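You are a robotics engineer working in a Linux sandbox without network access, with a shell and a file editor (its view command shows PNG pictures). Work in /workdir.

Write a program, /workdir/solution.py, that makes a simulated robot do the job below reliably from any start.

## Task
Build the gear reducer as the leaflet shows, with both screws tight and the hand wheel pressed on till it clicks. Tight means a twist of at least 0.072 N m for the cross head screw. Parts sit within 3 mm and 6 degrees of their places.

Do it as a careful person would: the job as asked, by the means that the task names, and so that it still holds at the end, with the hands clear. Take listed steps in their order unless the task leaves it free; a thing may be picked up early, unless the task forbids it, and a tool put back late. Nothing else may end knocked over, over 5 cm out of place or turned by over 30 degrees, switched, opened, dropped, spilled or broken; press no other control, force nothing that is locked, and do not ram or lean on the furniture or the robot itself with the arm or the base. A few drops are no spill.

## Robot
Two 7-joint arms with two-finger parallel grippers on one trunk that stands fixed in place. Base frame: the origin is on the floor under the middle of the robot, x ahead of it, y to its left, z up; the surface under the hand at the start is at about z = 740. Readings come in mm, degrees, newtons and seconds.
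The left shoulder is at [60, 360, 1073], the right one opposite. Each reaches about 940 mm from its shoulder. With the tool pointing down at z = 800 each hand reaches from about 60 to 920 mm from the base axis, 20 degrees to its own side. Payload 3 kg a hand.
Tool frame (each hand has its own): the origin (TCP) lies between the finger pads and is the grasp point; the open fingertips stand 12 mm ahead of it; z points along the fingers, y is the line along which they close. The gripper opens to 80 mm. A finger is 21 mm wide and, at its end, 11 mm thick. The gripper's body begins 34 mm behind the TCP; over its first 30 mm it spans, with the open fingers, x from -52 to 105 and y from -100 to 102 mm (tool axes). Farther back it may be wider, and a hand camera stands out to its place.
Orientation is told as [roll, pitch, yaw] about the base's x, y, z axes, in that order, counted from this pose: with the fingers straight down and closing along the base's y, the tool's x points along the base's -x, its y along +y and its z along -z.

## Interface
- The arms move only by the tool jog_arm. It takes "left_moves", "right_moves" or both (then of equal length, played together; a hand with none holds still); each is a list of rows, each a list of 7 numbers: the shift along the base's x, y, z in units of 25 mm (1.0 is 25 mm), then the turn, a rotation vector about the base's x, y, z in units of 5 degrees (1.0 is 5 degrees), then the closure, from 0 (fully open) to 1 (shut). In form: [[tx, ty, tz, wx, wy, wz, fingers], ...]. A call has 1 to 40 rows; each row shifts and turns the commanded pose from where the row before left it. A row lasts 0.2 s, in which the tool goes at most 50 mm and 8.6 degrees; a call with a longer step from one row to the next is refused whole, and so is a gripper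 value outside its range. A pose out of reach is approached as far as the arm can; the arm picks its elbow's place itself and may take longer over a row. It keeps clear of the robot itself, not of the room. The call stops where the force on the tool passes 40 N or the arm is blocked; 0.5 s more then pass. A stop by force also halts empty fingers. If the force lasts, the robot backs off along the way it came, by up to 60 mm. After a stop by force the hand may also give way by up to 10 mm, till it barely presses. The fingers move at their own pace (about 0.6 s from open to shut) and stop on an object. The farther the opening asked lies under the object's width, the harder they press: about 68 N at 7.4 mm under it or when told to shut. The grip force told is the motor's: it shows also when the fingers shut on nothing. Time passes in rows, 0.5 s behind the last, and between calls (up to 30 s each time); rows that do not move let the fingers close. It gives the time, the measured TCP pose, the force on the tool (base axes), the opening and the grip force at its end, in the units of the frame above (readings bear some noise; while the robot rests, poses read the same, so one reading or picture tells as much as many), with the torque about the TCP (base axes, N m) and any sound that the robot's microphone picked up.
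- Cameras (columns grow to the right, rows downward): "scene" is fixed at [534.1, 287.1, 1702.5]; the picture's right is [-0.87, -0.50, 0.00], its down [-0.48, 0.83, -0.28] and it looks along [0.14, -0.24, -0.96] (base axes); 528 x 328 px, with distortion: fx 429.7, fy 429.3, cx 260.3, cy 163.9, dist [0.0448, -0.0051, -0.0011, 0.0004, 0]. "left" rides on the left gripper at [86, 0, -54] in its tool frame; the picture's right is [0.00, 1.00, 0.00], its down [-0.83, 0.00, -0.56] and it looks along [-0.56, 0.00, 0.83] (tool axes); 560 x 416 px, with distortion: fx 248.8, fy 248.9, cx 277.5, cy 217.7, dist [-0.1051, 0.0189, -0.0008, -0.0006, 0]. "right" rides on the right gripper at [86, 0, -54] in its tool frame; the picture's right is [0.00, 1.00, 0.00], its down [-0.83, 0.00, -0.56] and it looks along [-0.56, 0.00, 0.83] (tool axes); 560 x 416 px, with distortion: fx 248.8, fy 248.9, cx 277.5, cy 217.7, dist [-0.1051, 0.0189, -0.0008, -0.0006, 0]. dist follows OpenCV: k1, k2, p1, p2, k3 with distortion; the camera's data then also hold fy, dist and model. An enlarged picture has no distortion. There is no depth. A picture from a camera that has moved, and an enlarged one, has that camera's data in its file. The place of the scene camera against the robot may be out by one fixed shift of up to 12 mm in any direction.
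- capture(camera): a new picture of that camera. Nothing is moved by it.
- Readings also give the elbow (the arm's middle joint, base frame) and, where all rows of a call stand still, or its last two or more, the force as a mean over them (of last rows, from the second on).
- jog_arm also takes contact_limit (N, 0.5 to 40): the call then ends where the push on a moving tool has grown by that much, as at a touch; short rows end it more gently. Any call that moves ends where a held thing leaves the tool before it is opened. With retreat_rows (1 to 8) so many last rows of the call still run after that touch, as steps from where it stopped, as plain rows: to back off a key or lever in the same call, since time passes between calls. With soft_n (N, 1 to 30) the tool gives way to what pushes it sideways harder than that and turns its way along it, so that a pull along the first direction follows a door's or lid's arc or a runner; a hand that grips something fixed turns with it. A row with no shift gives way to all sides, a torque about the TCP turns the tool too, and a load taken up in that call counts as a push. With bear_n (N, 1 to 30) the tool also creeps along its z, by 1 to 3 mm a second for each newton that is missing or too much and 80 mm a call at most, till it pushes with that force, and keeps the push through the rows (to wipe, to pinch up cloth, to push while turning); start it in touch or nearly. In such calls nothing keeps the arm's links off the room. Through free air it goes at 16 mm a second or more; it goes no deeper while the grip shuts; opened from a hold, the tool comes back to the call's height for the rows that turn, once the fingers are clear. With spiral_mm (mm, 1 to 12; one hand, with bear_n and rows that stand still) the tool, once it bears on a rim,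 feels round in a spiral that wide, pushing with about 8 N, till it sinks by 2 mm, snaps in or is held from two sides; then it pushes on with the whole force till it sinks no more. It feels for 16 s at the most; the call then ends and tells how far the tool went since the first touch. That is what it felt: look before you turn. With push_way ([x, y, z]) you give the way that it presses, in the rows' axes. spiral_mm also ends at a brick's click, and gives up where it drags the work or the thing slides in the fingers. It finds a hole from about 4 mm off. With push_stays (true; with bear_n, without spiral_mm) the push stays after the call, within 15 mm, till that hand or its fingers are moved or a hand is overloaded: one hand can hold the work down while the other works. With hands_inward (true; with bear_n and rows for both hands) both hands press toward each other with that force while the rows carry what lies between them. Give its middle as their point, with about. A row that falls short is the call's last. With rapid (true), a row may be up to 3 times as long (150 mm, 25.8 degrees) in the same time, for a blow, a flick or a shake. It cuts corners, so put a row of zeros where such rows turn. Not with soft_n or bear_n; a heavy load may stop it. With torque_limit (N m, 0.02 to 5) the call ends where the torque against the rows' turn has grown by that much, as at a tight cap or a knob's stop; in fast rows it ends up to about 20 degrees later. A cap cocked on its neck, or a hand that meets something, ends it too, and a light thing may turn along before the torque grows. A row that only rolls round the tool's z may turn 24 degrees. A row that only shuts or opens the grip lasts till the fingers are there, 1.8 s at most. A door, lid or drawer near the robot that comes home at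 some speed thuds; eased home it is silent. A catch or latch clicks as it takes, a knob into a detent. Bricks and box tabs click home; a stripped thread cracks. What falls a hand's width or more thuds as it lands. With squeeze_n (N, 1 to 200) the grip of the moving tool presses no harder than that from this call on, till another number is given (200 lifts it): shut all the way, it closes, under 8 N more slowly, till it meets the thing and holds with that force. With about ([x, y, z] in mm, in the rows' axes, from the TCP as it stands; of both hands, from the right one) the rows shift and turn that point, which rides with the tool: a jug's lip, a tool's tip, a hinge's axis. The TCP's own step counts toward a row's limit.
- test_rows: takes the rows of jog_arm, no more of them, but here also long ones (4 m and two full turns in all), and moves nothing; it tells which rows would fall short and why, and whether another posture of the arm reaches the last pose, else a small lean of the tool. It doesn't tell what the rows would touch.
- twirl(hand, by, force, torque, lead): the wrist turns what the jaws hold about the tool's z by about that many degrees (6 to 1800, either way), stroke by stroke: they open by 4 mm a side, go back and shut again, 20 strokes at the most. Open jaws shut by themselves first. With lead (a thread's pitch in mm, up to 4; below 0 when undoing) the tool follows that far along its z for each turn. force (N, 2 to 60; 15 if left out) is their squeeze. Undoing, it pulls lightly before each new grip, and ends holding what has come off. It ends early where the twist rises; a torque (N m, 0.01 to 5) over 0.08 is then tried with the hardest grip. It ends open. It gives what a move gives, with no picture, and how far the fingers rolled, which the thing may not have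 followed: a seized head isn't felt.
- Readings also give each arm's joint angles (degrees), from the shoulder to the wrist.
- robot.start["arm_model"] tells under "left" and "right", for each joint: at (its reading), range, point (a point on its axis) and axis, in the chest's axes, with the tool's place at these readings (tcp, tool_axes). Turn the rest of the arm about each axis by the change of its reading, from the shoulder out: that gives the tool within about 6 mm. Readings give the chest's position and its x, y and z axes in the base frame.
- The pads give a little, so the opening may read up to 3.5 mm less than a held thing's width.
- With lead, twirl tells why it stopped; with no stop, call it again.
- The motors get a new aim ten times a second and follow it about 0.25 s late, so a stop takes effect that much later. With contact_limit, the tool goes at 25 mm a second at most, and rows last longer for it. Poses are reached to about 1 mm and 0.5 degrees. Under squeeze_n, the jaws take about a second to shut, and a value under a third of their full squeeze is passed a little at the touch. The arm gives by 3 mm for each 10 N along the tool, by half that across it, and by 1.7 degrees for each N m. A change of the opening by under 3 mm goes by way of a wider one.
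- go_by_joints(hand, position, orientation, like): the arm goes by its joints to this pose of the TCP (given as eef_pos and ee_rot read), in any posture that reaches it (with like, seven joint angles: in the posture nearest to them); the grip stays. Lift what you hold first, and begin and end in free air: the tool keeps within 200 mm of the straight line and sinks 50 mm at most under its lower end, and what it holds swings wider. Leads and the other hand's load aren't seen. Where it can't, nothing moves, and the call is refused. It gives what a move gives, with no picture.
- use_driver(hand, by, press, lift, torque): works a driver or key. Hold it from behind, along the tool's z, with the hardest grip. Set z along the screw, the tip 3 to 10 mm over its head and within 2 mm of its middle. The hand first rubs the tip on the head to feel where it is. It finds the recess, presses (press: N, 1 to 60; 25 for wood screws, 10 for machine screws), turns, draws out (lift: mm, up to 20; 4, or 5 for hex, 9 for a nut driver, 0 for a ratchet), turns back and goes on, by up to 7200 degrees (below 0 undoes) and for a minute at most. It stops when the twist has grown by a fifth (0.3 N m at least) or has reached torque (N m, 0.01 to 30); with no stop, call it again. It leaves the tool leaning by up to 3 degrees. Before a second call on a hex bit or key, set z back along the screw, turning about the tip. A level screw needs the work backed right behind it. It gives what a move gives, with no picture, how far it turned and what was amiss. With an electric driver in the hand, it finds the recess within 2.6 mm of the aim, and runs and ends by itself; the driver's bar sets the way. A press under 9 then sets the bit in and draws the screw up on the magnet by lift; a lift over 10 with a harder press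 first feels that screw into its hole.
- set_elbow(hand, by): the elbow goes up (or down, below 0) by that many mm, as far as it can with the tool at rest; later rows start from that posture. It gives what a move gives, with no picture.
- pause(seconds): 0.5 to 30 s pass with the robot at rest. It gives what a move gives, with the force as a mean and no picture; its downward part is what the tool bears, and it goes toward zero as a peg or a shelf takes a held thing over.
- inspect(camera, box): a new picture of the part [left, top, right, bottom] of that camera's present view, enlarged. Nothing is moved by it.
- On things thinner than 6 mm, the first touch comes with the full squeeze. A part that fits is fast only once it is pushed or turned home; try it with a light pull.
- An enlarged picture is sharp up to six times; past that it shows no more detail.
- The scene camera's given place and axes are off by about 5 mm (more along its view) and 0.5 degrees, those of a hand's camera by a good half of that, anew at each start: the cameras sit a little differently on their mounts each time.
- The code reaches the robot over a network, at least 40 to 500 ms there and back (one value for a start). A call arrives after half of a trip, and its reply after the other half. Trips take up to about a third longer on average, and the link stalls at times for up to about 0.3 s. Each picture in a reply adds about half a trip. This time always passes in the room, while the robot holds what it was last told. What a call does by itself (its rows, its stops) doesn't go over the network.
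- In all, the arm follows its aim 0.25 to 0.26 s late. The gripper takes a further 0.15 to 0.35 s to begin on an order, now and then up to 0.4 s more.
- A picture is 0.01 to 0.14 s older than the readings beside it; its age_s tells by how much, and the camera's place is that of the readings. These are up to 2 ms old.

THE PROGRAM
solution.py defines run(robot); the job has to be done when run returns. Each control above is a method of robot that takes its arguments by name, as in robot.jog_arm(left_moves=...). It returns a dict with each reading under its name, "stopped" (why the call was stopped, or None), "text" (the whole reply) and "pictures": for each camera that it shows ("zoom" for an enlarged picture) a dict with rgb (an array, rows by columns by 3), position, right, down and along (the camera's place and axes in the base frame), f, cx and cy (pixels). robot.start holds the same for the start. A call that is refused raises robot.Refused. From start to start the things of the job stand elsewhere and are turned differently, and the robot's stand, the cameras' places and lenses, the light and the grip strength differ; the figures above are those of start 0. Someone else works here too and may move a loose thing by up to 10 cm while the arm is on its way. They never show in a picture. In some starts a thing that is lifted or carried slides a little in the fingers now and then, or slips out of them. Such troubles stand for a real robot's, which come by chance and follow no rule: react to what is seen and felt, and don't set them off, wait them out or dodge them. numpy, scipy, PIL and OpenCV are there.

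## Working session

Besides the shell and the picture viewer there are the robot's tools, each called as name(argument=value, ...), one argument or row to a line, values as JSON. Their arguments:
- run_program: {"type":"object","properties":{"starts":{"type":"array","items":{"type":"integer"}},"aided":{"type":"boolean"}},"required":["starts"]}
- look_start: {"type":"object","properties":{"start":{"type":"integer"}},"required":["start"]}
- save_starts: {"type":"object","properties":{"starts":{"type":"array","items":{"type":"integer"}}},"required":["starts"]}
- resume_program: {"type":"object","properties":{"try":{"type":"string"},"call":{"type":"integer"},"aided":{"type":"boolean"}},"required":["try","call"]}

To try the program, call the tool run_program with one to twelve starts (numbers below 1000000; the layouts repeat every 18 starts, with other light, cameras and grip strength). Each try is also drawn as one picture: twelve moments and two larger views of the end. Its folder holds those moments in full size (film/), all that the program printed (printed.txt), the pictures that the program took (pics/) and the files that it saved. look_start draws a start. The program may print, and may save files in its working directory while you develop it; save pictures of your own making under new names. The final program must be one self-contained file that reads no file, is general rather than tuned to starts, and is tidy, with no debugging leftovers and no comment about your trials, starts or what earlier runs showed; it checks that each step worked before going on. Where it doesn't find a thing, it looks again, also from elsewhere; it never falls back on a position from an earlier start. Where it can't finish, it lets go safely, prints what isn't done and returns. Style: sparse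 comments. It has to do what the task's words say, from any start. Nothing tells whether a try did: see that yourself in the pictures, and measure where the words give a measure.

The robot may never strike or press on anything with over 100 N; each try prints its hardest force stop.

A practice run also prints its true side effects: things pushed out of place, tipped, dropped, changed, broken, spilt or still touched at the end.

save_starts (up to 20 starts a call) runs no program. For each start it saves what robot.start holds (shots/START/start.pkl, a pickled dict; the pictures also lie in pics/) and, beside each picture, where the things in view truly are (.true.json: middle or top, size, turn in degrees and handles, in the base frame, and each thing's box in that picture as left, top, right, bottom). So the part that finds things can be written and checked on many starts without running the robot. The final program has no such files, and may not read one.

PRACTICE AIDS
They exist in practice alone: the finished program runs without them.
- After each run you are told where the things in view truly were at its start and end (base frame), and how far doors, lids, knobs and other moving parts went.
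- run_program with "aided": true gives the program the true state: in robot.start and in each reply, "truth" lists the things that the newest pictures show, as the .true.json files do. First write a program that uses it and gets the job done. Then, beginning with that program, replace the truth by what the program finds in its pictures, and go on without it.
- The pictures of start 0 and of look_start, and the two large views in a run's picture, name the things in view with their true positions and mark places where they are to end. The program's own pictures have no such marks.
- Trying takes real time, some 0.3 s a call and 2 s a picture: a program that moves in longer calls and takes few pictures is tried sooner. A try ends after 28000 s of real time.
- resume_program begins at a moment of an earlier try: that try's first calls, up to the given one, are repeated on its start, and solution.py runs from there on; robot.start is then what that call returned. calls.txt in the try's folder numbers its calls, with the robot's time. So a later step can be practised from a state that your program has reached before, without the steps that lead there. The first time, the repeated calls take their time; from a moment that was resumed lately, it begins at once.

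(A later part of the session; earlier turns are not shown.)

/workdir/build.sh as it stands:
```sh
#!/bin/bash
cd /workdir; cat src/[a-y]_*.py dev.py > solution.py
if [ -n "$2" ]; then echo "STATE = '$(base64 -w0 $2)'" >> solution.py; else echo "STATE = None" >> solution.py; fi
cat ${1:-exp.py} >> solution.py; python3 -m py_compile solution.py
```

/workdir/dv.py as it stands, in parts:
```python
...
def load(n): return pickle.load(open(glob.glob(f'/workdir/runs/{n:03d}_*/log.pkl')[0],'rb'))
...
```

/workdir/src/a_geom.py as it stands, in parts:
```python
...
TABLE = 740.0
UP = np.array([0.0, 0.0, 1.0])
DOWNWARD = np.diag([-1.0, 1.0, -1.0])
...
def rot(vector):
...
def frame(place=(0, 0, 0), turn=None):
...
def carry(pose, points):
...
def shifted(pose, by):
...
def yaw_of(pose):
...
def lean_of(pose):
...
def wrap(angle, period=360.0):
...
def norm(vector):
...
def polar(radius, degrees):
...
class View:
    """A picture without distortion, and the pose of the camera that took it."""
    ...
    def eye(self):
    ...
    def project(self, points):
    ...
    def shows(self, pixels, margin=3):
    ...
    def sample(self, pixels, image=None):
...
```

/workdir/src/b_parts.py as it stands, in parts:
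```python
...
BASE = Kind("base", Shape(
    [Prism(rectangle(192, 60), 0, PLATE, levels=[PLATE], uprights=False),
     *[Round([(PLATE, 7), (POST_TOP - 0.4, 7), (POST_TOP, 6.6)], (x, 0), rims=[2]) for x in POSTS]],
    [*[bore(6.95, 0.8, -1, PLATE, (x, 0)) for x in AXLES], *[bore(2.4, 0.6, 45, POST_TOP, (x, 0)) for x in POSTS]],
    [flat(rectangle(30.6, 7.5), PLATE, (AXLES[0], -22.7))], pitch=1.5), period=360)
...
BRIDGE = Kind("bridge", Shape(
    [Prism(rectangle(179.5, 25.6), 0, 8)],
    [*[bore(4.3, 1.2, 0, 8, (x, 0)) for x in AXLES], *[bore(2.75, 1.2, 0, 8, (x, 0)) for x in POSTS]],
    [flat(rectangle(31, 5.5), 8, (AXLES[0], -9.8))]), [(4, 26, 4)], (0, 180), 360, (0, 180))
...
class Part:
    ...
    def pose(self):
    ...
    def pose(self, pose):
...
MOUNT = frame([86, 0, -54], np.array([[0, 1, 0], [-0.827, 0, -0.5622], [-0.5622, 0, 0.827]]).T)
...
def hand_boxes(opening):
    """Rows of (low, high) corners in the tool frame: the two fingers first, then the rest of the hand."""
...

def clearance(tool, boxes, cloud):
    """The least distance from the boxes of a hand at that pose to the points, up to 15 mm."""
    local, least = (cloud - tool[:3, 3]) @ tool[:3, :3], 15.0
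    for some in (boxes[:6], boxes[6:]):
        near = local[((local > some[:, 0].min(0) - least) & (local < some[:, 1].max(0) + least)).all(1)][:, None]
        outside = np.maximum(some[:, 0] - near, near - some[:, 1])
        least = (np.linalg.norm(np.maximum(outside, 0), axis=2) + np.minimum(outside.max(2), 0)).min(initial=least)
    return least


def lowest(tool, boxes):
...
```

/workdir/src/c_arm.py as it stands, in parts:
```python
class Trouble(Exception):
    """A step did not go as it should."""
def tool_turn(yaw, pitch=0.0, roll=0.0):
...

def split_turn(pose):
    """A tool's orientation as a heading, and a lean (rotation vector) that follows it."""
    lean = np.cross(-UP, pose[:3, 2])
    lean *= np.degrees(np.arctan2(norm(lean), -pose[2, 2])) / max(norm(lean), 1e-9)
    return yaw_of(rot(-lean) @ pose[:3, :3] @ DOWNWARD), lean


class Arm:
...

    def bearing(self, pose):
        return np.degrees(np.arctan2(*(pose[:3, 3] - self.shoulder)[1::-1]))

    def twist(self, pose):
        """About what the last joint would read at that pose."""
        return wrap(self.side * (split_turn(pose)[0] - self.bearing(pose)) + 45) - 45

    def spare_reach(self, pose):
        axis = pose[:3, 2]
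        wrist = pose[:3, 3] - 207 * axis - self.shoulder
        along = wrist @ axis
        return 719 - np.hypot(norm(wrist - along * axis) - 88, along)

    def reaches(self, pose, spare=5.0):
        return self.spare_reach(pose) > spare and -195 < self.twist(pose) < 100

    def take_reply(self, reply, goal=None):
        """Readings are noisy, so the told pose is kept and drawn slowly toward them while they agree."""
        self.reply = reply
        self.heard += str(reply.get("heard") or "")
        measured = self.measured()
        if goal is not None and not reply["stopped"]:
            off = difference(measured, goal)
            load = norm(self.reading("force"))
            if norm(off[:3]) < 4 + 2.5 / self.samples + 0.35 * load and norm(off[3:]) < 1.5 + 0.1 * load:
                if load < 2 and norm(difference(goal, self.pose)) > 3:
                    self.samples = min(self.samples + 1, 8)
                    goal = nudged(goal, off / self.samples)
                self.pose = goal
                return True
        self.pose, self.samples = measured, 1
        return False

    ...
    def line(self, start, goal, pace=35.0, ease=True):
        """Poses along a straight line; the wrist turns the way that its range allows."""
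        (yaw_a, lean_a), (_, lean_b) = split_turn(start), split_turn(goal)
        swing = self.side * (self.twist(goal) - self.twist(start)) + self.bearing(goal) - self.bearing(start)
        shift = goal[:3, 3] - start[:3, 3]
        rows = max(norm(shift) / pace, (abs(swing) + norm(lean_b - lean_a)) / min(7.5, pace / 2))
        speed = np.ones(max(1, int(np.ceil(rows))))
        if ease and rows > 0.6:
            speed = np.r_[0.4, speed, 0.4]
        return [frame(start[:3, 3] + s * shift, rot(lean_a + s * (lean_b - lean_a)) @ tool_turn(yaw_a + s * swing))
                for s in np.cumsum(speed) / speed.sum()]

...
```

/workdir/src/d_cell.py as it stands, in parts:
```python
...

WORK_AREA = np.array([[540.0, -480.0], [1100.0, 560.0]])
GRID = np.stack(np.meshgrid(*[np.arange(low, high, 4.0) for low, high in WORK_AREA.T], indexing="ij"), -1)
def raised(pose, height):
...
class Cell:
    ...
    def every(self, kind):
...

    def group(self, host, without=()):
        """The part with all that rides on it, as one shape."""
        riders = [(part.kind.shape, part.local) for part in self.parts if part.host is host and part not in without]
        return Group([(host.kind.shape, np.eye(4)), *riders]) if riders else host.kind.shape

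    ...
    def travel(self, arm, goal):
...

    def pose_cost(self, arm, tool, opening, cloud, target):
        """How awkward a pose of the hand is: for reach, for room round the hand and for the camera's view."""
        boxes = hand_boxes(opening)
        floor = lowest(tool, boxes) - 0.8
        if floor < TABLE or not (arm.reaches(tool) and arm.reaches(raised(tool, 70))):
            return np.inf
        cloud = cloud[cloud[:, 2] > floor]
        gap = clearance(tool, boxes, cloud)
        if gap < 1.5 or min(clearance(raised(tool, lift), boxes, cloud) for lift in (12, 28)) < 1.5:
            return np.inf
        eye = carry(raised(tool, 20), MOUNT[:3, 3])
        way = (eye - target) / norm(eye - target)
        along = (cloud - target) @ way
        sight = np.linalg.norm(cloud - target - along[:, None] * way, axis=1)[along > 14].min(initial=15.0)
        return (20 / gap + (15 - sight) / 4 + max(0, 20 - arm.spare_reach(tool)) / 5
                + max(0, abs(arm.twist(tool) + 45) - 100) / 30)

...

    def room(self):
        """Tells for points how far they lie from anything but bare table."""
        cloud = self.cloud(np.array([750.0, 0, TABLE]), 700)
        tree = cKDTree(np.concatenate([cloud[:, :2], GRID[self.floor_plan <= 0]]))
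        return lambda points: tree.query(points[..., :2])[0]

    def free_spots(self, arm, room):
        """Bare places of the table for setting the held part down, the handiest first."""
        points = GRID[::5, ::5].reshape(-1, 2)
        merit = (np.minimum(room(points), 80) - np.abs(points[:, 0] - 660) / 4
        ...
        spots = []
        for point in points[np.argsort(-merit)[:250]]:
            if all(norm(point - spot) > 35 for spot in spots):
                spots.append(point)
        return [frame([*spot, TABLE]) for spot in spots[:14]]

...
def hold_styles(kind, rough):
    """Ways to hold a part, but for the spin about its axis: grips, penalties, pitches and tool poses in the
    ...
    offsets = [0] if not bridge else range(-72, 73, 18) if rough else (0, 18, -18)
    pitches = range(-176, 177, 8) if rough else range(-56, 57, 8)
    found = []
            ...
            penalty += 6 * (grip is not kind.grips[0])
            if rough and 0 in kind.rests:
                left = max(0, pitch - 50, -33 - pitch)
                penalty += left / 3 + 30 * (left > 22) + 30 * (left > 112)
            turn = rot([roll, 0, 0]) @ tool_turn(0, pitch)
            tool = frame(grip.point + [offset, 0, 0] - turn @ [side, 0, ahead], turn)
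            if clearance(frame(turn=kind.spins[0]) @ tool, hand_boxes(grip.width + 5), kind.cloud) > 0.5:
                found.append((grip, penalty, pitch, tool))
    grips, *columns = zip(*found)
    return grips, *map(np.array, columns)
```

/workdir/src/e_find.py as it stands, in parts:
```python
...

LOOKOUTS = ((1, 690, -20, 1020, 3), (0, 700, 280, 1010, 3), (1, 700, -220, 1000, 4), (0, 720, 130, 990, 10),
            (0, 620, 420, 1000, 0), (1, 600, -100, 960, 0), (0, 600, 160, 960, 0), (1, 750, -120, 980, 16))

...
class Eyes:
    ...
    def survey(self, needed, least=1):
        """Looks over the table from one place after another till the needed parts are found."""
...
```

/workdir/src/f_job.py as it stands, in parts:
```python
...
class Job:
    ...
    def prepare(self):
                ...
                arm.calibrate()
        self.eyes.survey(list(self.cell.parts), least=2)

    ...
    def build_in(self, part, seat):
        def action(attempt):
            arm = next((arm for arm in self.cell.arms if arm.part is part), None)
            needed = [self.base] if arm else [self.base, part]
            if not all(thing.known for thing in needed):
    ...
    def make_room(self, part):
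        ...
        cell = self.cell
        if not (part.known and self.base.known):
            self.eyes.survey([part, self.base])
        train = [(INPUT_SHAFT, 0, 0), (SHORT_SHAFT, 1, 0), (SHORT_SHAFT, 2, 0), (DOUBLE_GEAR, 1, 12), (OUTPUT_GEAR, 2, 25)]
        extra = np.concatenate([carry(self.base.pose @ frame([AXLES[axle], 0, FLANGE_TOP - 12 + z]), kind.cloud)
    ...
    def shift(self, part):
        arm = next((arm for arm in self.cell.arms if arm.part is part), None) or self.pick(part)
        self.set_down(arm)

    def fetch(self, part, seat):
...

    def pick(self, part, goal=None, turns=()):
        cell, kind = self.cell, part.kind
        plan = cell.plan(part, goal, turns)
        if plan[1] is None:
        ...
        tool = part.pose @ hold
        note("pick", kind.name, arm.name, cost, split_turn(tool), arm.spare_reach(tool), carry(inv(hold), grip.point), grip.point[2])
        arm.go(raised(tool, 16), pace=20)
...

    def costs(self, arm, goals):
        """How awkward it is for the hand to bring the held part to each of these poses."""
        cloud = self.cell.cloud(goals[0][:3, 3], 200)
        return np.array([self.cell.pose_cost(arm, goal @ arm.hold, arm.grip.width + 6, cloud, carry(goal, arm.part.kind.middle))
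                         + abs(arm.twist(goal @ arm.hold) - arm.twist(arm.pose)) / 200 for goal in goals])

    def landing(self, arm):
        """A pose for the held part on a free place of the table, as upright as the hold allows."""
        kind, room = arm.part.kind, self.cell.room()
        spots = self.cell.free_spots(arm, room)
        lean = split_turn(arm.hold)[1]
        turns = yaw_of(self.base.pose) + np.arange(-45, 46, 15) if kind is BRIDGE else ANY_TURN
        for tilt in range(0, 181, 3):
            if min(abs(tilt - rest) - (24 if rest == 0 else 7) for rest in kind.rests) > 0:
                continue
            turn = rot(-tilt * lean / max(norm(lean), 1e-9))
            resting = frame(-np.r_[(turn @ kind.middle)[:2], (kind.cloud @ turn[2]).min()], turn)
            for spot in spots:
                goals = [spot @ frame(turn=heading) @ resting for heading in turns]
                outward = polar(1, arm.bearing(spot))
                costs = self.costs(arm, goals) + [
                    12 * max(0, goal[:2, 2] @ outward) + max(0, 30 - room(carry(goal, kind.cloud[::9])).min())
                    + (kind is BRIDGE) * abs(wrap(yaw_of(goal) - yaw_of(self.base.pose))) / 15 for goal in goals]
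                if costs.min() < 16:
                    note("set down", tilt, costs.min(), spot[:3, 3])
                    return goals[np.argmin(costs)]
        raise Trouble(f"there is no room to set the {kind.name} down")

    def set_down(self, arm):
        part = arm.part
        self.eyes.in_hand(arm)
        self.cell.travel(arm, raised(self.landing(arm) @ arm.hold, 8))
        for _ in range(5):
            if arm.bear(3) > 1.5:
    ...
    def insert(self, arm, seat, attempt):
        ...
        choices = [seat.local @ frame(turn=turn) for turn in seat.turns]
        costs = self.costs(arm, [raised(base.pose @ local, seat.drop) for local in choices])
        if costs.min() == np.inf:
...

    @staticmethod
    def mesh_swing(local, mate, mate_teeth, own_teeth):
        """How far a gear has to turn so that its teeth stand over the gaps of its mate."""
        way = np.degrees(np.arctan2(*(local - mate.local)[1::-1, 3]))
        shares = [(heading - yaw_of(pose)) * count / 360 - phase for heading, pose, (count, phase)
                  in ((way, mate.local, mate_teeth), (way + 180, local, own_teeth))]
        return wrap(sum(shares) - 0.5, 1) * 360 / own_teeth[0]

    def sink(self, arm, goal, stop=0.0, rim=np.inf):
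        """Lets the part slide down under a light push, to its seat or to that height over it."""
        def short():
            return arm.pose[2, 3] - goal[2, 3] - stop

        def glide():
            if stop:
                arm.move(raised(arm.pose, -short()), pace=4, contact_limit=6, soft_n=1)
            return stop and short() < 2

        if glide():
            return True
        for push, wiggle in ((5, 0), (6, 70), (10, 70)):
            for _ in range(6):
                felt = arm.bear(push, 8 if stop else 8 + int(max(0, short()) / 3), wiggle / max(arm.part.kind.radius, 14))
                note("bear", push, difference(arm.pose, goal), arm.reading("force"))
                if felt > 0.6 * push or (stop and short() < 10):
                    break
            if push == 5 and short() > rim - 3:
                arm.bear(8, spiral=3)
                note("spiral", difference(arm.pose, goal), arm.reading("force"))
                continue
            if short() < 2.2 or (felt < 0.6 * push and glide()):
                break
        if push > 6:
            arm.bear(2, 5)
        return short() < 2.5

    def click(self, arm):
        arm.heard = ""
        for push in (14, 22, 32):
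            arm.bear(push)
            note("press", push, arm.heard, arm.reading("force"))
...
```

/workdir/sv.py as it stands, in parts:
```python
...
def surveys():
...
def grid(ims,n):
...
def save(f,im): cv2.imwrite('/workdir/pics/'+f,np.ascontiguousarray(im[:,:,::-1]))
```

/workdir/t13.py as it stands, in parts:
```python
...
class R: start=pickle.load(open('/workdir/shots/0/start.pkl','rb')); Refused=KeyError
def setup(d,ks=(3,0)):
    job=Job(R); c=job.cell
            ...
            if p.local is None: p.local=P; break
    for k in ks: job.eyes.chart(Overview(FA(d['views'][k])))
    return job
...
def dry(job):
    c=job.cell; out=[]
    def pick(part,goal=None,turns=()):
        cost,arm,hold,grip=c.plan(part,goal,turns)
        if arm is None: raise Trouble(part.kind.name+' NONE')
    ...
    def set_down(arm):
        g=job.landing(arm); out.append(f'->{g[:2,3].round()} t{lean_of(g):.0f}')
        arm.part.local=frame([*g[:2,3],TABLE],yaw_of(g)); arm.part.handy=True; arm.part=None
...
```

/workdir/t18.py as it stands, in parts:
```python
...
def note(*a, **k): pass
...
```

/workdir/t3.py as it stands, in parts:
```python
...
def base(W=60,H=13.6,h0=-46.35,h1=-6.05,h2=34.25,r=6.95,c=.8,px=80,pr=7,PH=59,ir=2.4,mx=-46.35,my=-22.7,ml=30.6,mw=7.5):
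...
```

```bash
cd /workdir; python3 - <<'E'
p='src/b_parts.py'; s=open(p).read()
s=s.replace('''def clearance(tool, boxes, cloud):
    """The least distance from the boxes of a hand at that pose to the points, up to 15 mm."""
    local, least = (cloud - tool[:3, 3]) @ tool[:3, :3], 15.0
    for some in (boxes[:6], boxes[6:]):
        near = local[((local > some[:, 0].min(0) - least) & (local < some[:, 1].max(0) + least)).all(1)][:, None]
        outside = np.maximum(some[:, 0] - near, near - some[:, 1])
        least = (np.linalg.norm(np.maximum(outside, 0), axis=2) + np.minimum(outside.max(2), 0)).min(initial=least)
    return least
''','''def clearance(tool, boxes, cloud, least=15.0):
    """The least distance from the boxes of a hand at that pose to the points, if it is under the one given."""
    x, y, z = local = tool[:3, :3].T @ cloud.T - (tool[:3, 3] @ tool[:3, :3])[:, None]
    for low, high in boxes:
        (x0, y0, z0), (x1, y1, z1) = low - least, high + least
        near = local[:, (x > x0) & (x < x1) & (y > y0) & (y < y1) & (z > z0) & (z < z1)]
        if near.size:
            outside = np.maximum(np.maximum(low[:, None] - near, near - high[:, None]), 0)
            least = min(least, np.sqrt((outside ** 2).sum(0).min()))
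        if least == 0:
            break
    return least
''')
open(p,'w').write(s)

p='src/c_arm.py'; s=open(p).read()
s=s.replace('''def split_turn(pose):
    """A tool's orientation as a heading, and a lean (rotation vector) that follows it."""
    lean = np.cross(-UP, pose[:3, 2])
    lean *= np.degrees(np.arctan2(norm(lean), -pose[2, 2])) / max(norm(lean), 1e-9)
    return yaw_of(rot(-lean) @ pose[:3, :3] @ DOWNWARD), lean
''','''def tool_heading(pose):
    return np.degrees(np.arctan2(-pose[..., 1, 0] - pose[..., 0, 1], pose[..., 1, 1] - pose[..., 0, 0]))


def tool_lean(pose):
    """The rotation vector that follows a tool's heading."""
    lean = np.array([pose[1, 2], -pose[0, 2], 0])
    return lean * np.degrees(np.arctan2(norm(lean), -pose[2, 2])) / max(norm(lean), 1e-9)
''')
i=s.index('    def bearing('); j=s.index('    def take_reply(')
s=s[:i]+'''    def bearing(self, pose):
        return np.degrees(np.arctan2(pose[..., 1, 3] - self.shoulder[1], pose[..., 0, 3] - self.shoulder[0]))

    def twist(self, pose):
        """About what the last joint would read at that pose."""
        return wrap(self.side * (tool_heading(pose) - self.bearing(pose)) + 45) - 45

    def spare_reach(self, pose):
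        axis = pose[..., :3, 2]
        wrist = pose[..., :3, 3] - 207 * axis - self.shoulder
        along = (wrist * axis).sum(-1)
        return 719 - np.hypot(np.sqrt((wrist ** 2).sum(-1) - along ** 2) - 88, along)

    def strain(self, pose):
        """How awkward poses are for the arm; without end for those that it can't take."""
        spare, wound = self.spare_reach(pose), np.abs(self.twist(pose) + 47)
        possible = (np.minimum(spare, self.spare_reach(shifted(pose, 70 * UP))) > 5) & (wound < 147)
        return np.where(possible, np.maximum(0, 20 - spare) / 5 + np.maximum(0, wound - 100) / 30, np.inf)

'''+s[j:]
s=s.replace("(yaw_a, lean_a), (_, lean_b) = split_turn(start), split_turn(goal)","yaw_a, lean_a, lean_b = tool_heading(start), tool_lean(start), tool_lean(goal)")
open(p,'w').write(s)

p='src/d_cell.py'; s=open(p).read()
i=s.index('    def pose_cost('); j=s.index('    def room(')
s=s[:i]+'''    @staticmethod
    def crowding(tool, opening, cloud, target):
        """How awkward a pose of the hand is for the room round it and for the camera's view of the target."""
        boxes = hand_boxes(opening)
        floor = lowest(tool, boxes) - 0.8
        cloud = cloud[cloud[:, 2] > floor]
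        gap = clearance(tool, boxes, cloud) if floor > TABLE else 0
        if gap < 1.5 or any(clearance(raised(tool, lift), boxes, cloud, 1.5) < 1.5 for lift in (12, 28)):
            return np.inf
        way = carry(tool, MOUNT[:3, 3]) + 20 * UP - target
        along = (cloud - target) @ way / norm(way)
        aside = np.square(cloud[along > 14] - target).sum(1) - along[along > 14] ** 2
        return 20 / gap + (15 - np.sqrt(np.abs(aside).min(initial=225))) / 4

    def plan(self, part, seat=None, turns=(), arms=None, extra=np.zeros((0, 3))):
        """A good (cost, arm, hold, grip) for taking the part to the seat; with no seat, for setting it down."""
        kind, arms = part.kind, arms or self.arms
        here = np.concatenate([self.cloud(part.middle, 200, [part]), extra])
        there = None if seat is None else self.cloud(seat[:3, 3], 200, [part])
        grips, penalties, pitches, styles = hold_styles(kind, seat is None)
        tools = part.pose @ np.array([frame(turn=spin) for spin in kind.spins])[:, None] @ styles
        leans = np.abs(np.degrees(np.arcsin(np.clip(tools[..., 2, :2], -1, 1))))
        costs = penalties + leans[..., 1] / 1.5 + np.maximum(leans[..., 0], abs(pitches) * (seat is not None)) / 3
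        costs[(tools[..., 2, 2] > -0.45) | (lowest(tools, hand_boxes(20)) < TABLE + 0.8)] = np.inf
        costs = np.array([costs + arm.strain(tools) + abs(arm.twist(tools) - arm.twist(arm.pose)) / 200 for arm in arms])

        @functools.cache
        def crowding_there(style, spin):
            goal = seat @ frame(turn=spin) @ styles[style]
            return self.crowding(goal, grips[style].width + 6, there, carry(seat, kind.middle))

        @functools.cache
        def arrivals(arm, style, spins):
            goals = seat @ np.array([frame(turn=spin) for spin in spins]) @ styles[style]
            ends = [strain + (strain < np.inf and crowding_there(style, spin))
                    for strain, spin in zip(arm.strain(goals), spins)]
            return np.array(ends), arm.twist(goals)

        best = (np.inf, None, None, None)
        for place in zip(*np.unravel_index(np.argsort(costs, axis=None), costs.shape)):
            cost, arm, spin, style, tool = costs[place], arms[place[0]], kind.spins[place[1]], place[2], tools[place[1:]]
            if cost + 2.6 >= 0.8 * best[0]:
                break
            if seat is None:
                cost += 1.3
            else:
                ends, twists = arrivals(arm, style, tuple(sorted((spin + turn) % 360 for turn in turns)))
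                cost += (ends + abs(twists - arm.twist(tool)) / 200).min()
            if cost + 1.3 < best[0]:
                cost += self.crowding(tool, grips[style].width + 12, here, carry(part.pose, grips[style].point))
                best = min(best, (cost, arm, frame(turn=spin) @ styles[style], grips[style]), key=lambda entry: entry[0])
        return best

'''+s[j:]
s=s.replace('''        """Bare places of the table for setting the held part down, the handiest first."""''','''        """Bare places of the table for setting the held part down, as (penalty, pose)."""''')
s=s.replace('''        for point in points[np.argsort(-merit)[:250]]:
            if all(norm(point - spot) > 35 for spot in spots):
                spots.append(point)
        return [frame([*spot, TABLE]) for spot in spots[:14]]''','''        for i in np.argsort(-merit)[:250]:
            if all(norm(points[i] - points[other]) > 35 for other in spots):
                spots.append(i)
        return [((merit.max() - merit[i]) / 4, frame([*points[i], TABLE])) for i in spots[:14]]''')
s=s.replace("hand_boxes(grip.width + 5), kind.cloud) > 0.5:","hand_boxes(grip.width + 5), kind.cloud, 0.5) == 0.5:")
open(p,'w').write(s)

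p='src/f_job.py'; s=open(p).read()
i=s.index('    def costs('); j=s.index('    def set_down(')
s=s[:i]+'''    def costs(self, arm, goals):
        """How awkward it is for the hand to bring the held part to each of these poses."""
        cloud, tools = self.cell.cloud(goals[0][:3, 3], 200), np.array(goals) @ arm.hold
        costs = arm.strain(tools) + abs(arm.twist(tools) - arm.twist(arm.pose)) / 200
        for i in np.flatnonzero(costs < np.inf):
            costs[i] += self.cell.crowding(tools[i], arm.grip.width + 6, cloud, carry(goals[i], arm.part.kind.middle))
        return costs

    def landing(self, arm):
        """A pose for the held part on a free place of the table, as upright as the hold allows."""
        kind, room, lean = arm.part.kind, self.cell.room(), tool_lean(arm.hold)
        headings = np.arange(-45, 46, 15) if kind is BRIDGE else np.arange(0, 360, 15)
        tilts = [tilt for tilt in range(0, 181, 3) if any(abs(tilt - rest) <= (7 if rest else 24) for rest in kind.rests)]
        choices = itertools.product(tilts, self.cell.free_spots(arm, room))
        for tilt, (_, spot) in sorted(choices, key=lambda choice: choice[0] / 3 + choice[1][0]):
            turn = rot(-tilt * lean / max(norm(lean), 1e-9))
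            resting = frame(-np.r_[(turn @ kind.middle)[:2], (kind.cloud @ turn[2]).min()], turn)
            goals = np.array([spot @ frame(turn=yaw_of(self.base.pose) + heading) @ resting for heading in headings])
            costs = self.costs(arm, goals) + (kind is BRIDGE) * abs(headings) / 15
            # A lying part whose top points away could not be taken from that side.
            costs += 12 * np.maximum(0, goals[:, :2, 2] @ polar(1, arm.bearing(spot)))
            for i in np.flatnonzero(costs < 16):
                costs[i] += max(0, 30 - room(carry(goals[i], kind.cloud[::9])).min())
            if costs.min() < 16:
                note("set down", tilt, costs.min(), spot[:3, 3])
                return goals[np.argmin(costs)]
        raise Trouble(f"there is no room to set the {kind.name} down")

'''+s[j:]
s=s.replace("cost, split_turn(tool), arm.spare","cost, tool_heading(tool), tool_lean(tool), arm.spare")
open(p,'w').write(s)
E
grep -n "split_turn\|pose_cost\|reaches" src/*.py; ./build.sh exp0.py; timeout 300 python3 t19.py | tr '\n' ';'
```

```text
base 2408;holder 2073;bush 224;double gear 1060;bridge 1912;hand wheel 344;bush False 213 0.16;bush True 927 0.99;double gear False 101 0.17;double gear True 1361 2.19;bridge False 124 0.21;bridge True 5723 8.15;Traceback (most recent call last):
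  File "/workdir/t19.py", line 9, in <module>
    op=c.plan; n=[0]; pc=c.pose_cost
                         ^^^^^^^^^^^
AttributeError: 'Cell' object has no attribute 'pose_cost'
```

```bash
cd /workdir; sed -i 's/pitches = range(-176, 177, 8) if rough else range(-56, 57, 8)/pitches = range(-32, 49, 8) if bridge else range(-176, 177, 8) if rough else range(-56, 57, 8)/' src/d_cell.py; ./build.sh exp0.py; time timeout 560 python3 -u t13.py; rm -f log.txt
```

```text
110 2 28s SHIFT bridge 25r rp[-18.   0.] pad[-18.    7.5] sp9; ->[759. -80.] t15; bush 23l rp[  0. -24.] pad[ 7.5 10.5] sp16
111 3 10s SHIFT bridge 18l rp[ 3. -8.] pad[-17.8  12. ] sp6; ->[660. 240.] t3
112 4 2s SHIFT bridge 12l rp[6. 0.] pad[18.  4.] sp10; !!!! there is no room to set the bridge down
113 5 9s 
114 6 9s input shaft 12l rp[  0. -16.] pad[-0.  4.] sp10
115 7 9s SHIFT bridge 29l rp[21. -7.] pad[0.  9.5] sp8; ->[660. 460.] t9
116 8 9s bush 19l rp[  0. -24.] pad[ 7.5 10.5] sp19
117 9 10s 
118 10 9s SHIFT bridge 24l rp[  0. -32.] pad[-30.5  23.1] sp14; ->[660. 460.] t6; bush 13l rp[0. 8.] pad[ 0.  10.5] sp16
120 12 9s SHIFT bridge 28r rp[-24.   0.] pad[-0.   9.5] sp10; ->[599.  80.] t18; !!!! bridge NONE
122 14 10s SHIFT bridge 29l rp[21.  0.] pad[-36.    9.5] sp6; ->[619. -40.] t15; bridge 12r rp[ 0. -8.] pad[-0.  10.5] sp157
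124 16 21s SHIFT bridge 29r rp[  0. -24.] pad[-65.8  38.8] sp6; ->[620. -20.] t3; spacer 16l rp[0. 8.] pad[-4.   9.5] sp15; SHIFT bridge 21r rp[0. 0.] pad[72.  10.5] sp130; ->[620. -80.] t0; bridge 13r rp[0. 0.] pad[0.  9.5] sp169
real	2m42.026s
user	2m40.978s
sys	0m2.752s
```

```bash
cd /workdir; cat > t20.py <<'E'
from t13 import *
M.note=lambda *a,**k:0
ims=[]
for s,d in surveys():
    job=setup(d); c=job.cell
    im=np.zeros(GRID.shape,'u1')[...,:1].repeat(3,2); im[c.floor_plan==0]=60; im[c.floor_plan>0]=160; im[c.floor_plan<0]=(200,0,0)
    for p in c.parts:
        ij=np.rint((carry(p.pose,p.kind.cloud)[:,:2]-WORK_AREA[0])/4).astype(int); im[ij[:,0],ij[:,1]]=(0,0,255)
    ij=np.rint((c.clutter[:,:2]-WORK_AREA[0])/4).astype(int); im[ij[:,0],ij[:,1],1]=255
    arm=c.arms[0]; arm.pose=c.every(BRIDGE)[0].pose
    for k,(pen,sp) in enumerate(c.free_spots(arm,c.room())):
        i,j=np.rint((sp[:2,3]-WORK_AREA[0])/4).astype(int); im[i-1:i+2,j-1:j+2]=(255,255,255) if k else (255,0,255)
    im=cv2.resize(im[::-1,::-1],None,fx=1.6,fy=1.6,interpolation=0).copy(); cv2.putText(im,str(s),(3,15),0,.5,(255,255,255)); ims.append(im)
save('s.png',grid(ims,3))
E
python3 t20.py
```

```text
(no output)
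```

View /workdir/pics/s.png

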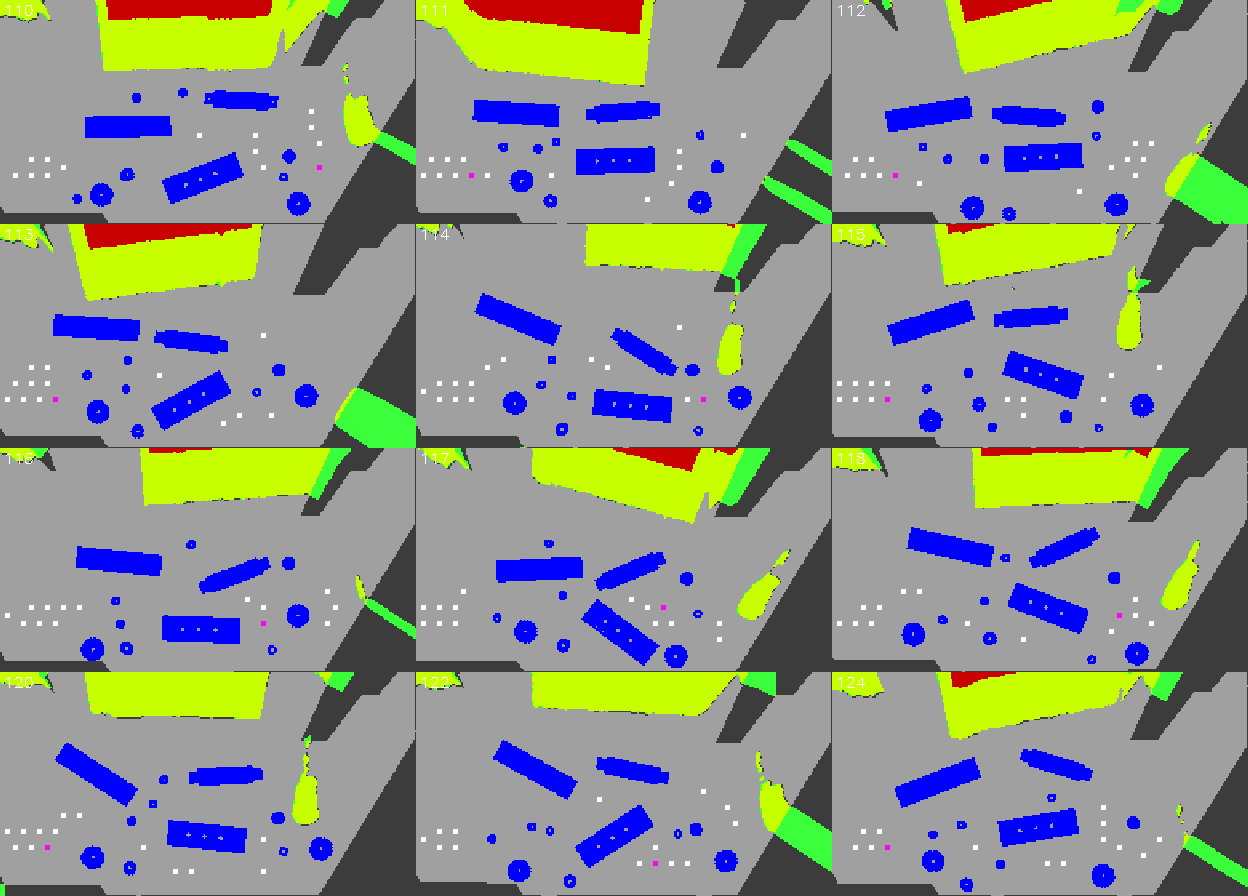

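```bash
cd /workdir; cat > t21.py <<'E'
from t13 import *
ims=[]
X,Y=np.meshgrid(np.arange(1300,400,-5.),np.arange(900,-900,-5.),indexing='ij')
for s in range(18):
    st=pickle.load(open(f'shots/{s}/start.pkl','rb'))
    out=np.zeros(X.shape+(3,),'u1')
    for c in ('scene','left','right'):
        v=View(st['pictures'][c]); P=np.dstack([X,Y,X*0+TABLE]); px=v.project(P)
        ok=v.shows(px)&((P-v.eye)@v.pose[:3,2]>10)&(out.sum(-1)==0)
        out[ok]=v.sample(px,v.rgb)[ok]
    for y in (-600,-480,560,680): out[::3,int((900-y)/5)]=(255,0,0)
    for x in (540,1100): out[int((1300-x)/5),::3]=(255,0,0)
    ims.append(out)
save('s.png',grid(ims,4))
E
python3 t21.py
```

```text
(no output)
```

View /workdir/pics/s.png

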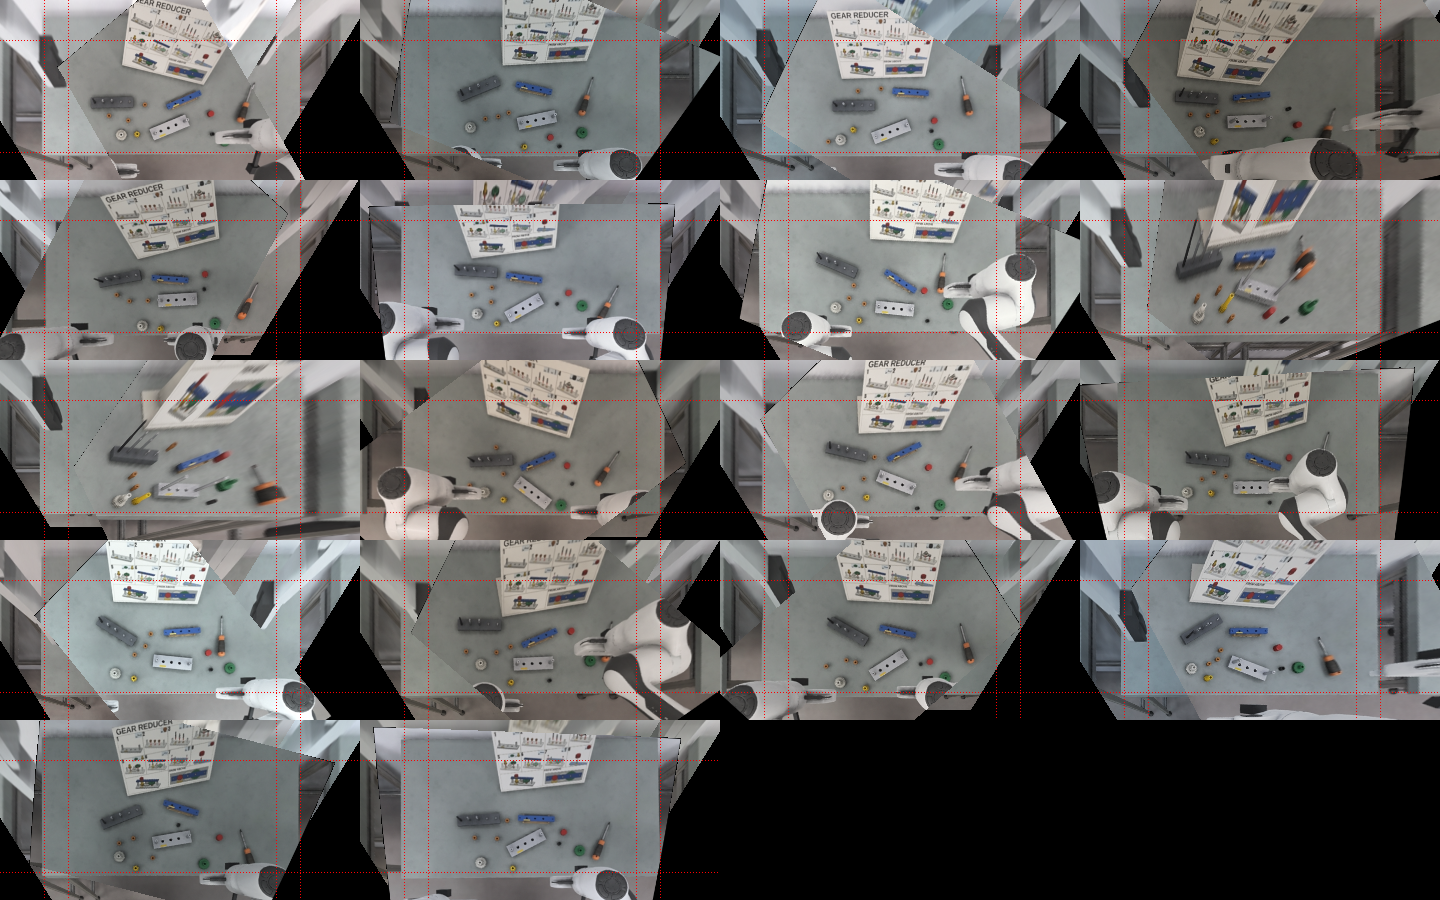

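```bash
cd /workdir; python3 - <<'E'
p='src/d_cell.py'; s=open(p).read()
s=s.replace("[[540.0, -480.0], [1100.0, 560.0]]","[[540.0, -564.0], [1100.0, 660.0]]")
i=s.index('    def room('); j=s.index('@functools.cache\ndef hold_styles')
s=s[:i]+'''    def awkwardness(self, arm, part, hold, grip, goals):
        """What it costs the hand to bring the part, held so, to each of these poses."""
        cloud, tools = self.cloud(goals[0][:3, 3], 200, [part]), np.array(goals) @ hold
        costs = arm.strain(tools) + abs(arm.twist(tools) - arm.twist(arm.pose)) / 200
        for i in np.flatnonzero(costs < np.inf):
            costs[i] += self.crowding(tools[i], grip.width + 6, cloud, carry(goals[i], part.kind.middle))
        return costs

    def landing(self, arm, part, hold, grip):
        """The best (cost, pose) for the part, held so, on a free place of the table and as upright as can be."""
        kind, lean, yaw = part.kind, tool_lean(hold), yaw_of(self.base.pose)
        things = self.cloud(np.array([750.0, 0, TABLE]), 800, [part])[:, :2]
        things, base = cKDTree(np.r_[things, GRID[self.floor_plan <= 0]]), cKDTree(carry(self.base.pose, BASE.cloud)[:, :2])

        def cramped(points):
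            room = things.query(points[..., :2])[0].min(-1)
            spare = np.minimum(room, base.query(points[..., :2])[0].min(-1) - 50)
            return np.where(room > 8, np.maximum(0, 70 - spare) ** 2 / 150, np.inf)

        points = GRID[::5, ::5].reshape(-1, 2)
        penalty = (cramped(points[:, None] + polar(np.linspace(-1, 1, 7) * kind.radius, yaw))
                   + np.abs(points[:, 0] - 660) / 14 + np.linalg.norm(points - arm.pose[:2, 3], axis=1) / 80
                   + np.maximum(0, np.linalg.norm(points - arm.shoulder[:2], axis=1) - 720) / 5)
        spots = []
        for i in np.argsort(penalty)[:200]:
            if len(spots) < 12 and all(norm(points[i] - points[other]) > 35 for other in spots):
                spots.append(i)
        headings = np.arange(-45, 46, 15) if kind is BRIDGE else np.arange(0, 360, 15)
        tilts = [tilt for tilt in range(0, 181, 3) if any(abs(tilt - rest) <= (7 if rest else 24) for rest in kind.rests)]
        best = (np.inf, None)
        for cost, tilt, i in sorted((tilt / 2 + penalty[i], tilt, i) for tilt in tilts for i in spots):
            if cost + 3 >= best[0]:
                break
            turn, spot = rot(-tilt * lean / max(norm(lean), 1e-9)), frame([*points[i], TABLE], yaw)
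            resting = frame(-np.r_[(turn @ kind.middle)[:2], (kind.cloud @ turn[2]).min()], turn)
            goals = np.array([spot @ frame(turn=heading) @ resting for heading in headings])
            costs = cost + self.awkwardness(arm, part, hold, grip, goals) + (kind is BRIDGE) * abs(headings) / 10
            costs += cramped(np.array([carry(goal, kind.cloud[::len(kind.cloud) // 40]) for goal in goals])) / 2
            # A lying part whose top points away could not be taken from that side.
            costs += 12 * np.maximum(0, goals[:, :2, 2] @ polar(1, arm.bearing(spot)))
            best = min(best, (costs.min(), goals[np.argmin(costs)]), key=lambda entry: entry[0])
        return best


'''+s[j:]
open(p,'w').write(s)

p='src/f_job.py'; s=open(p).read()
i=s.index('    def costs('); j=s.index('    def set_down(')
s=s[:i]+s[j:]
s=s.replace('''        self.cell.travel(arm, raised(self.landing(arm) @ arm.hold, 8))
''','''        cost, goal = self.cell.landing(arm, part, arm.hold, arm.grip)
        if goal is None:
            raise Trouble(f"there is no room to set the {part.kind.name} down")
        note("set down", cost, goal[:3, 3], lean_of(goal))
        self.cell.travel(arm, raised(goal @ arm.hold, 8))
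''')
s=s.replace("costs = self.costs(arm, [raised(","costs = cell.awkwardness(arm, arm.part, arm.hold, arm.grip, [raised(")
s=s.replace('''        arm = next((arm for arm in self.cell.arms if arm.part is part), None) or self.pick(part)
        self.set_down(arm)
''','''        def effort(arm):
            cost, _, hold, grip = self.cell.plan(part, arms=[arm])
            return cost if hold is None else cost + self.cell.landing(arm, part, hold, grip)[0]

        self.set_down(self.cell.holding(part) or self.pick(part, arms=[min(self.cell.arms, key=effort)]))
''')
s=s.replace('''    def pick(self, part, goal=None, turns=()):
        cell, kind = self.cell, part.kind
        plan = cell.plan(part, goal, turns)''','''    def pick(self, part, goal=None, turns=(), arms=None):
        cell, kind = self.cell, part.kind
        plan = cell.plan(part, goal, turns, arms)''')
s=s.replace("arm = next((arm for arm in self.cell.arms if arm.part is part), None)\n","arm = self.cell.holding(part)\n")
s=s.replace('''        if not (part.known and self.base.known):
            self.eyes.survey([part, self.base])
''','''        if cell.holding(part):
            return self.shift(part)
        if not (part.known and self.base.known):
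            self.eyes.survey([part, self.base])
''')
open(p,'w').write(s)
p='src/d_cell.py'; s=open(p).read()
s=s.replace('''    def group(self''','''    def holding(self, part):
        return next((arm for arm in self.arms if arm.part is part), None)

    def group(self''')
open(p,'w').write(s)
p='src/e_find.py'; s=open(p).read()
s=s.replace('''LOOKOUTS = ((1, 690, -20, 1020, 3), (0, 700, 280, 1010, 3), (1, 700, -220, 1000, 4), (0, 720, 130, 990, 10),
            (0, 620, 420, 1000, 0),''','''LOOKOUTS = ((1, 690, -20, 1020, 3), (1, 700, -300, 1010, 3), (0, 700, 320, 1010, 3), (0, 720, 130, 990, 10),
            (0, 620, 450, 1000, 0),''')
open(p,'w').write(s)
p='src/f_job.py'; s=open(p).read()
s=s.replace("least=2)","least=3)")
open(p,'w').write(s)
p='t13.py'; s=open(p).read()
s=s.replace("def pick(part,goal=None,turns=()):\n        cost,arm,hold,grip=c.plan(part,goal,turns)","def pick(part,goal=None,turns=(),arms=None):\n        cost,arm,hold,grip=c.plan(part,goal,turns,arms)")
s=s.replace("g=job.landing(arm); out.append(f'->{g[:2,3].round()} t{lean_of(g):.0f}')","k,g=c.landing(arm,arm.part,arm.hold,arm.grip); out.append(f'->{k:.0f} {g[:2,3].round()} t{lean_of(g):.0f}')")
s=s.replace("ks=(3,0)","ks=None").replace("for k in ks:","for k in range(len(d['views'])):")
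open(p,'w').write(s)
E
./build.sh exp0.py; time timeout 560 python3 -u t13.py; rm -f log.txt
```

```text
110 2 25s SHIFT bridge 25r rp[-18.   0.] pad[-18.    7.5] sp9; ->17 [ 659. -404.] t15; bush 23l rp[  0. -24.] pad[ 7.5 10.5] sp16
111 3 9s bridge 22l rp[  0. -16.] pad[-17.3  14.5] sp7
112 4 10s SHIFT bridge 23r rp[ -9. -16.] pad[-34.6  17.4] sp8; ->30 [ 620. -444.] t6
113 5 9s 
114 6 8s input shaft 12l rp[  0. -16.] pad[-0.  4.] sp10
115 7 9s SHIFT bridge 29l rp[21. -7.] pad[0.  9.5] sp8; ->13 [660. 496.] t9
116 8 9s bush 19l rp[  0. -24.] pad[ 7.5 10.5] sp19
117 9 9s 
118 10 9s SHIFT bridge 24l rp[  0. -32.] pad[-30.5  23.1] sp14; ->12 [660. 536.] t6; bush 13l rp[0. 8.] pad[ 0.  10.5] sp16
120 12 10s SHIFT bridge 28l rp[18.  0.] pad[-36.    7.5] sp6; ->18 [659. 516.] t15
122 14 9s SHIFT bridge 33r rp[ -3. -24.] pad[-65.8  38.8] sp10; ->9 [ 660. -404.] t3; bridge 14r rp[ 0. -8.] pad[-17.8  13. ] sp164
124 16 21s SHIFT bridge 29r rp[  0. -24.] pad[-65.8  38.8] sp6; ->27 [ 800. -244.] t3; spacer 16l rp[0. 8.] pad[-4.   9.5] sp15
real	3m33.581s
user	3m46.692s
sys	0m5.657s
```

```bash
cd /workdir; python3 - <<'E'
p='src/d_cell.py'; s=open(p).read()
s=s.replace('''        tilts = [tilt for tilt in range(0, 181, 3) if any(abs(tilt - rest) <= (7 if rest else 24) for rest in kind.rests)]
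        best = (np.inf, None)
        for cost, tilt, i in sorted((tilt / 2 + penalty[i], tilt, i) for tilt in tilts for i in spots):
            if cost + 3 >= best[0]:
                break
            turn, spot = rot(-tilt * lean / max(norm(lean), 1e-9)), frame([*points[i], TABLE], yaw)
            resting = frame(-np.r_[(turn @ kind.middle)[:2], (kind.cloud @ turn[2]).min()], turn)
            goals = np.array([spot @ frame(turn=heading) @ resting for heading in headings])
''','''        tilts, poses = landings(kind, hold, grip)
        best = (np.inf, None)
        for cost, k, i in sorted((tilt / 2 + penalty[i], k, i) for k, tilt in enumerate(tilts) for i in spots):
            if cost + 3 >= best[0]:
                break
            spot = frame([*points[i], TABLE], yaw)
            goals = np.array([spot @ frame(turn=heading) @ poses[k] for heading in headings])
''')
s=s.replace("kind, lean, yaw = part.kind, tool_lean(hold), yaw_of(self.base.pose)","kind, yaw = part.kind, yaw_of(self.base.pose)")
s=s.replace('''@functools.cache
def hold_styles''','''def lying(kind, turns):
    """The poses of a part that touches level ground at the origin when it is turned so."""
    poses = np.tile(np.eye(4), (len(turns), 1, 1))
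    poses[:, :3, :3] = turns
    poses[:, :3, 3] = -np.c_[(turns @ kind.middle)[:, :2], (turns[:, 2] @ kind.cloud.T).min(1)]
    return poses


def landings(kind, hold, grip):
    """The tilts at which a part, held so, can be let go on level ground, and its poses then."""
    tilts = np.arange(0, 181, 3)
    tilts = tilts[np.any([abs(tilts - rest) <= (7 if rest else 24) for rest in kind.rests], 0)]
    lean = tool_lean(hold)
    poses = lying(kind, rot(-np.outer(tilts, lean / max(norm(lean), 1e-9))))
    free = (lowest(poses @ hold, hand_boxes(grip.width + 6)) > 0.8) & ((poses @ hold)[:, 2, 2] < -0.45)
    return tilts[free], poses[free]


@functools.cache
def hold_styles''')
i=s.index('            if rough and 0 in kind.rests:')
s=s[:i]+'''            turn = rot([roll, 0, 0]) @ tool_turn(0, pitch)
            tool = frame(grip.point + [offset, 0, 0] - turn @ [side, 0, ahead], turn)
            if rough:
                left = landings(kind, tool, grip)[0].min(initial=999) - min(kind.rests)
                penalty += left / 3 + 30 * (left > 24) + 30 * (left > 112)
            if penalty < 200 and clearance(frame(turn=kind.spins[0]) @ tool, hand_boxes(grip.width + 5), kind.cloud, 0.5) == 0.5:
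                found.append((grip, penalty, pitch, tool))
    grips, *columns = zip(*found)
    return grips, *map(np.array, columns)
'''
open(p,'w').write(s)
E
./build.sh exp0.py; time timeout 560 python3 -u t13.py; rm -f log.txt
```

```text
110 2 35s SHIFT bridge 24r rp[-12.  -8.] pad[-35.6  12.5] sp10; ->10 [ 660. -364.] t6; bush 23l rp[  0. -24.] pad[ 7.5 10.5] sp16; bridge 14r rp[0. 8.] pad[ 0.  10.5] sp204
111 3 9s SHIFT bridge 18l rp[ 3. -8.] pad[-17.8  10. ] sp6; ->9 [660. 476.] t3
112 4 9s SHIFT bridge 15l rp[6. 0.] pad[18.   7.5] sp11; ->11 [660. 456.] t6
113 5 7s 
114 6 9s input shaft 12l rp[  0. -16.] pad[-0.  4.] sp10
115 7 7s SHIFT bridge 32l rp[21. -7.] pad[0.  9.5] sp8; ->13 [660. 496.] t9
116 8 9s bush 19l rp[  0. -24.] pad[ 7.5 10.5] sp19
117 9 9s 
118 10 9s SHIFT bridge 24l rp[  0. -32.] pad[-30.5  26.6] sp16; ->10 [660. 536.] t3; bush 13l rp[0. 8.] pad[ 0.  10.5] sp16
120 12 9s SHIFT bridge 30l rp[15. -8.] pad[-35.6  12.5] sp9; ->12 [660. 516.] t6
122 14 9s SHIFT bridge 34r rp[ -3. -24.] pad[-65.8  38.8] sp10; ->9 [ 660. -404.] t3; bridge 14r rp[ 0. -8.] pad[-17.8  13. ] sp164
124 16 22s SHIFT bridge 30r rp[  0. -24.] pad[-65.8  38.8] sp6; ->27 [ 800. -244.] t3; spacer 16l rp[0. 8.] pad[-4.   9.5] sp15
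real	3m41.441s
user	4m1.737s
sys	0m5.689s
```

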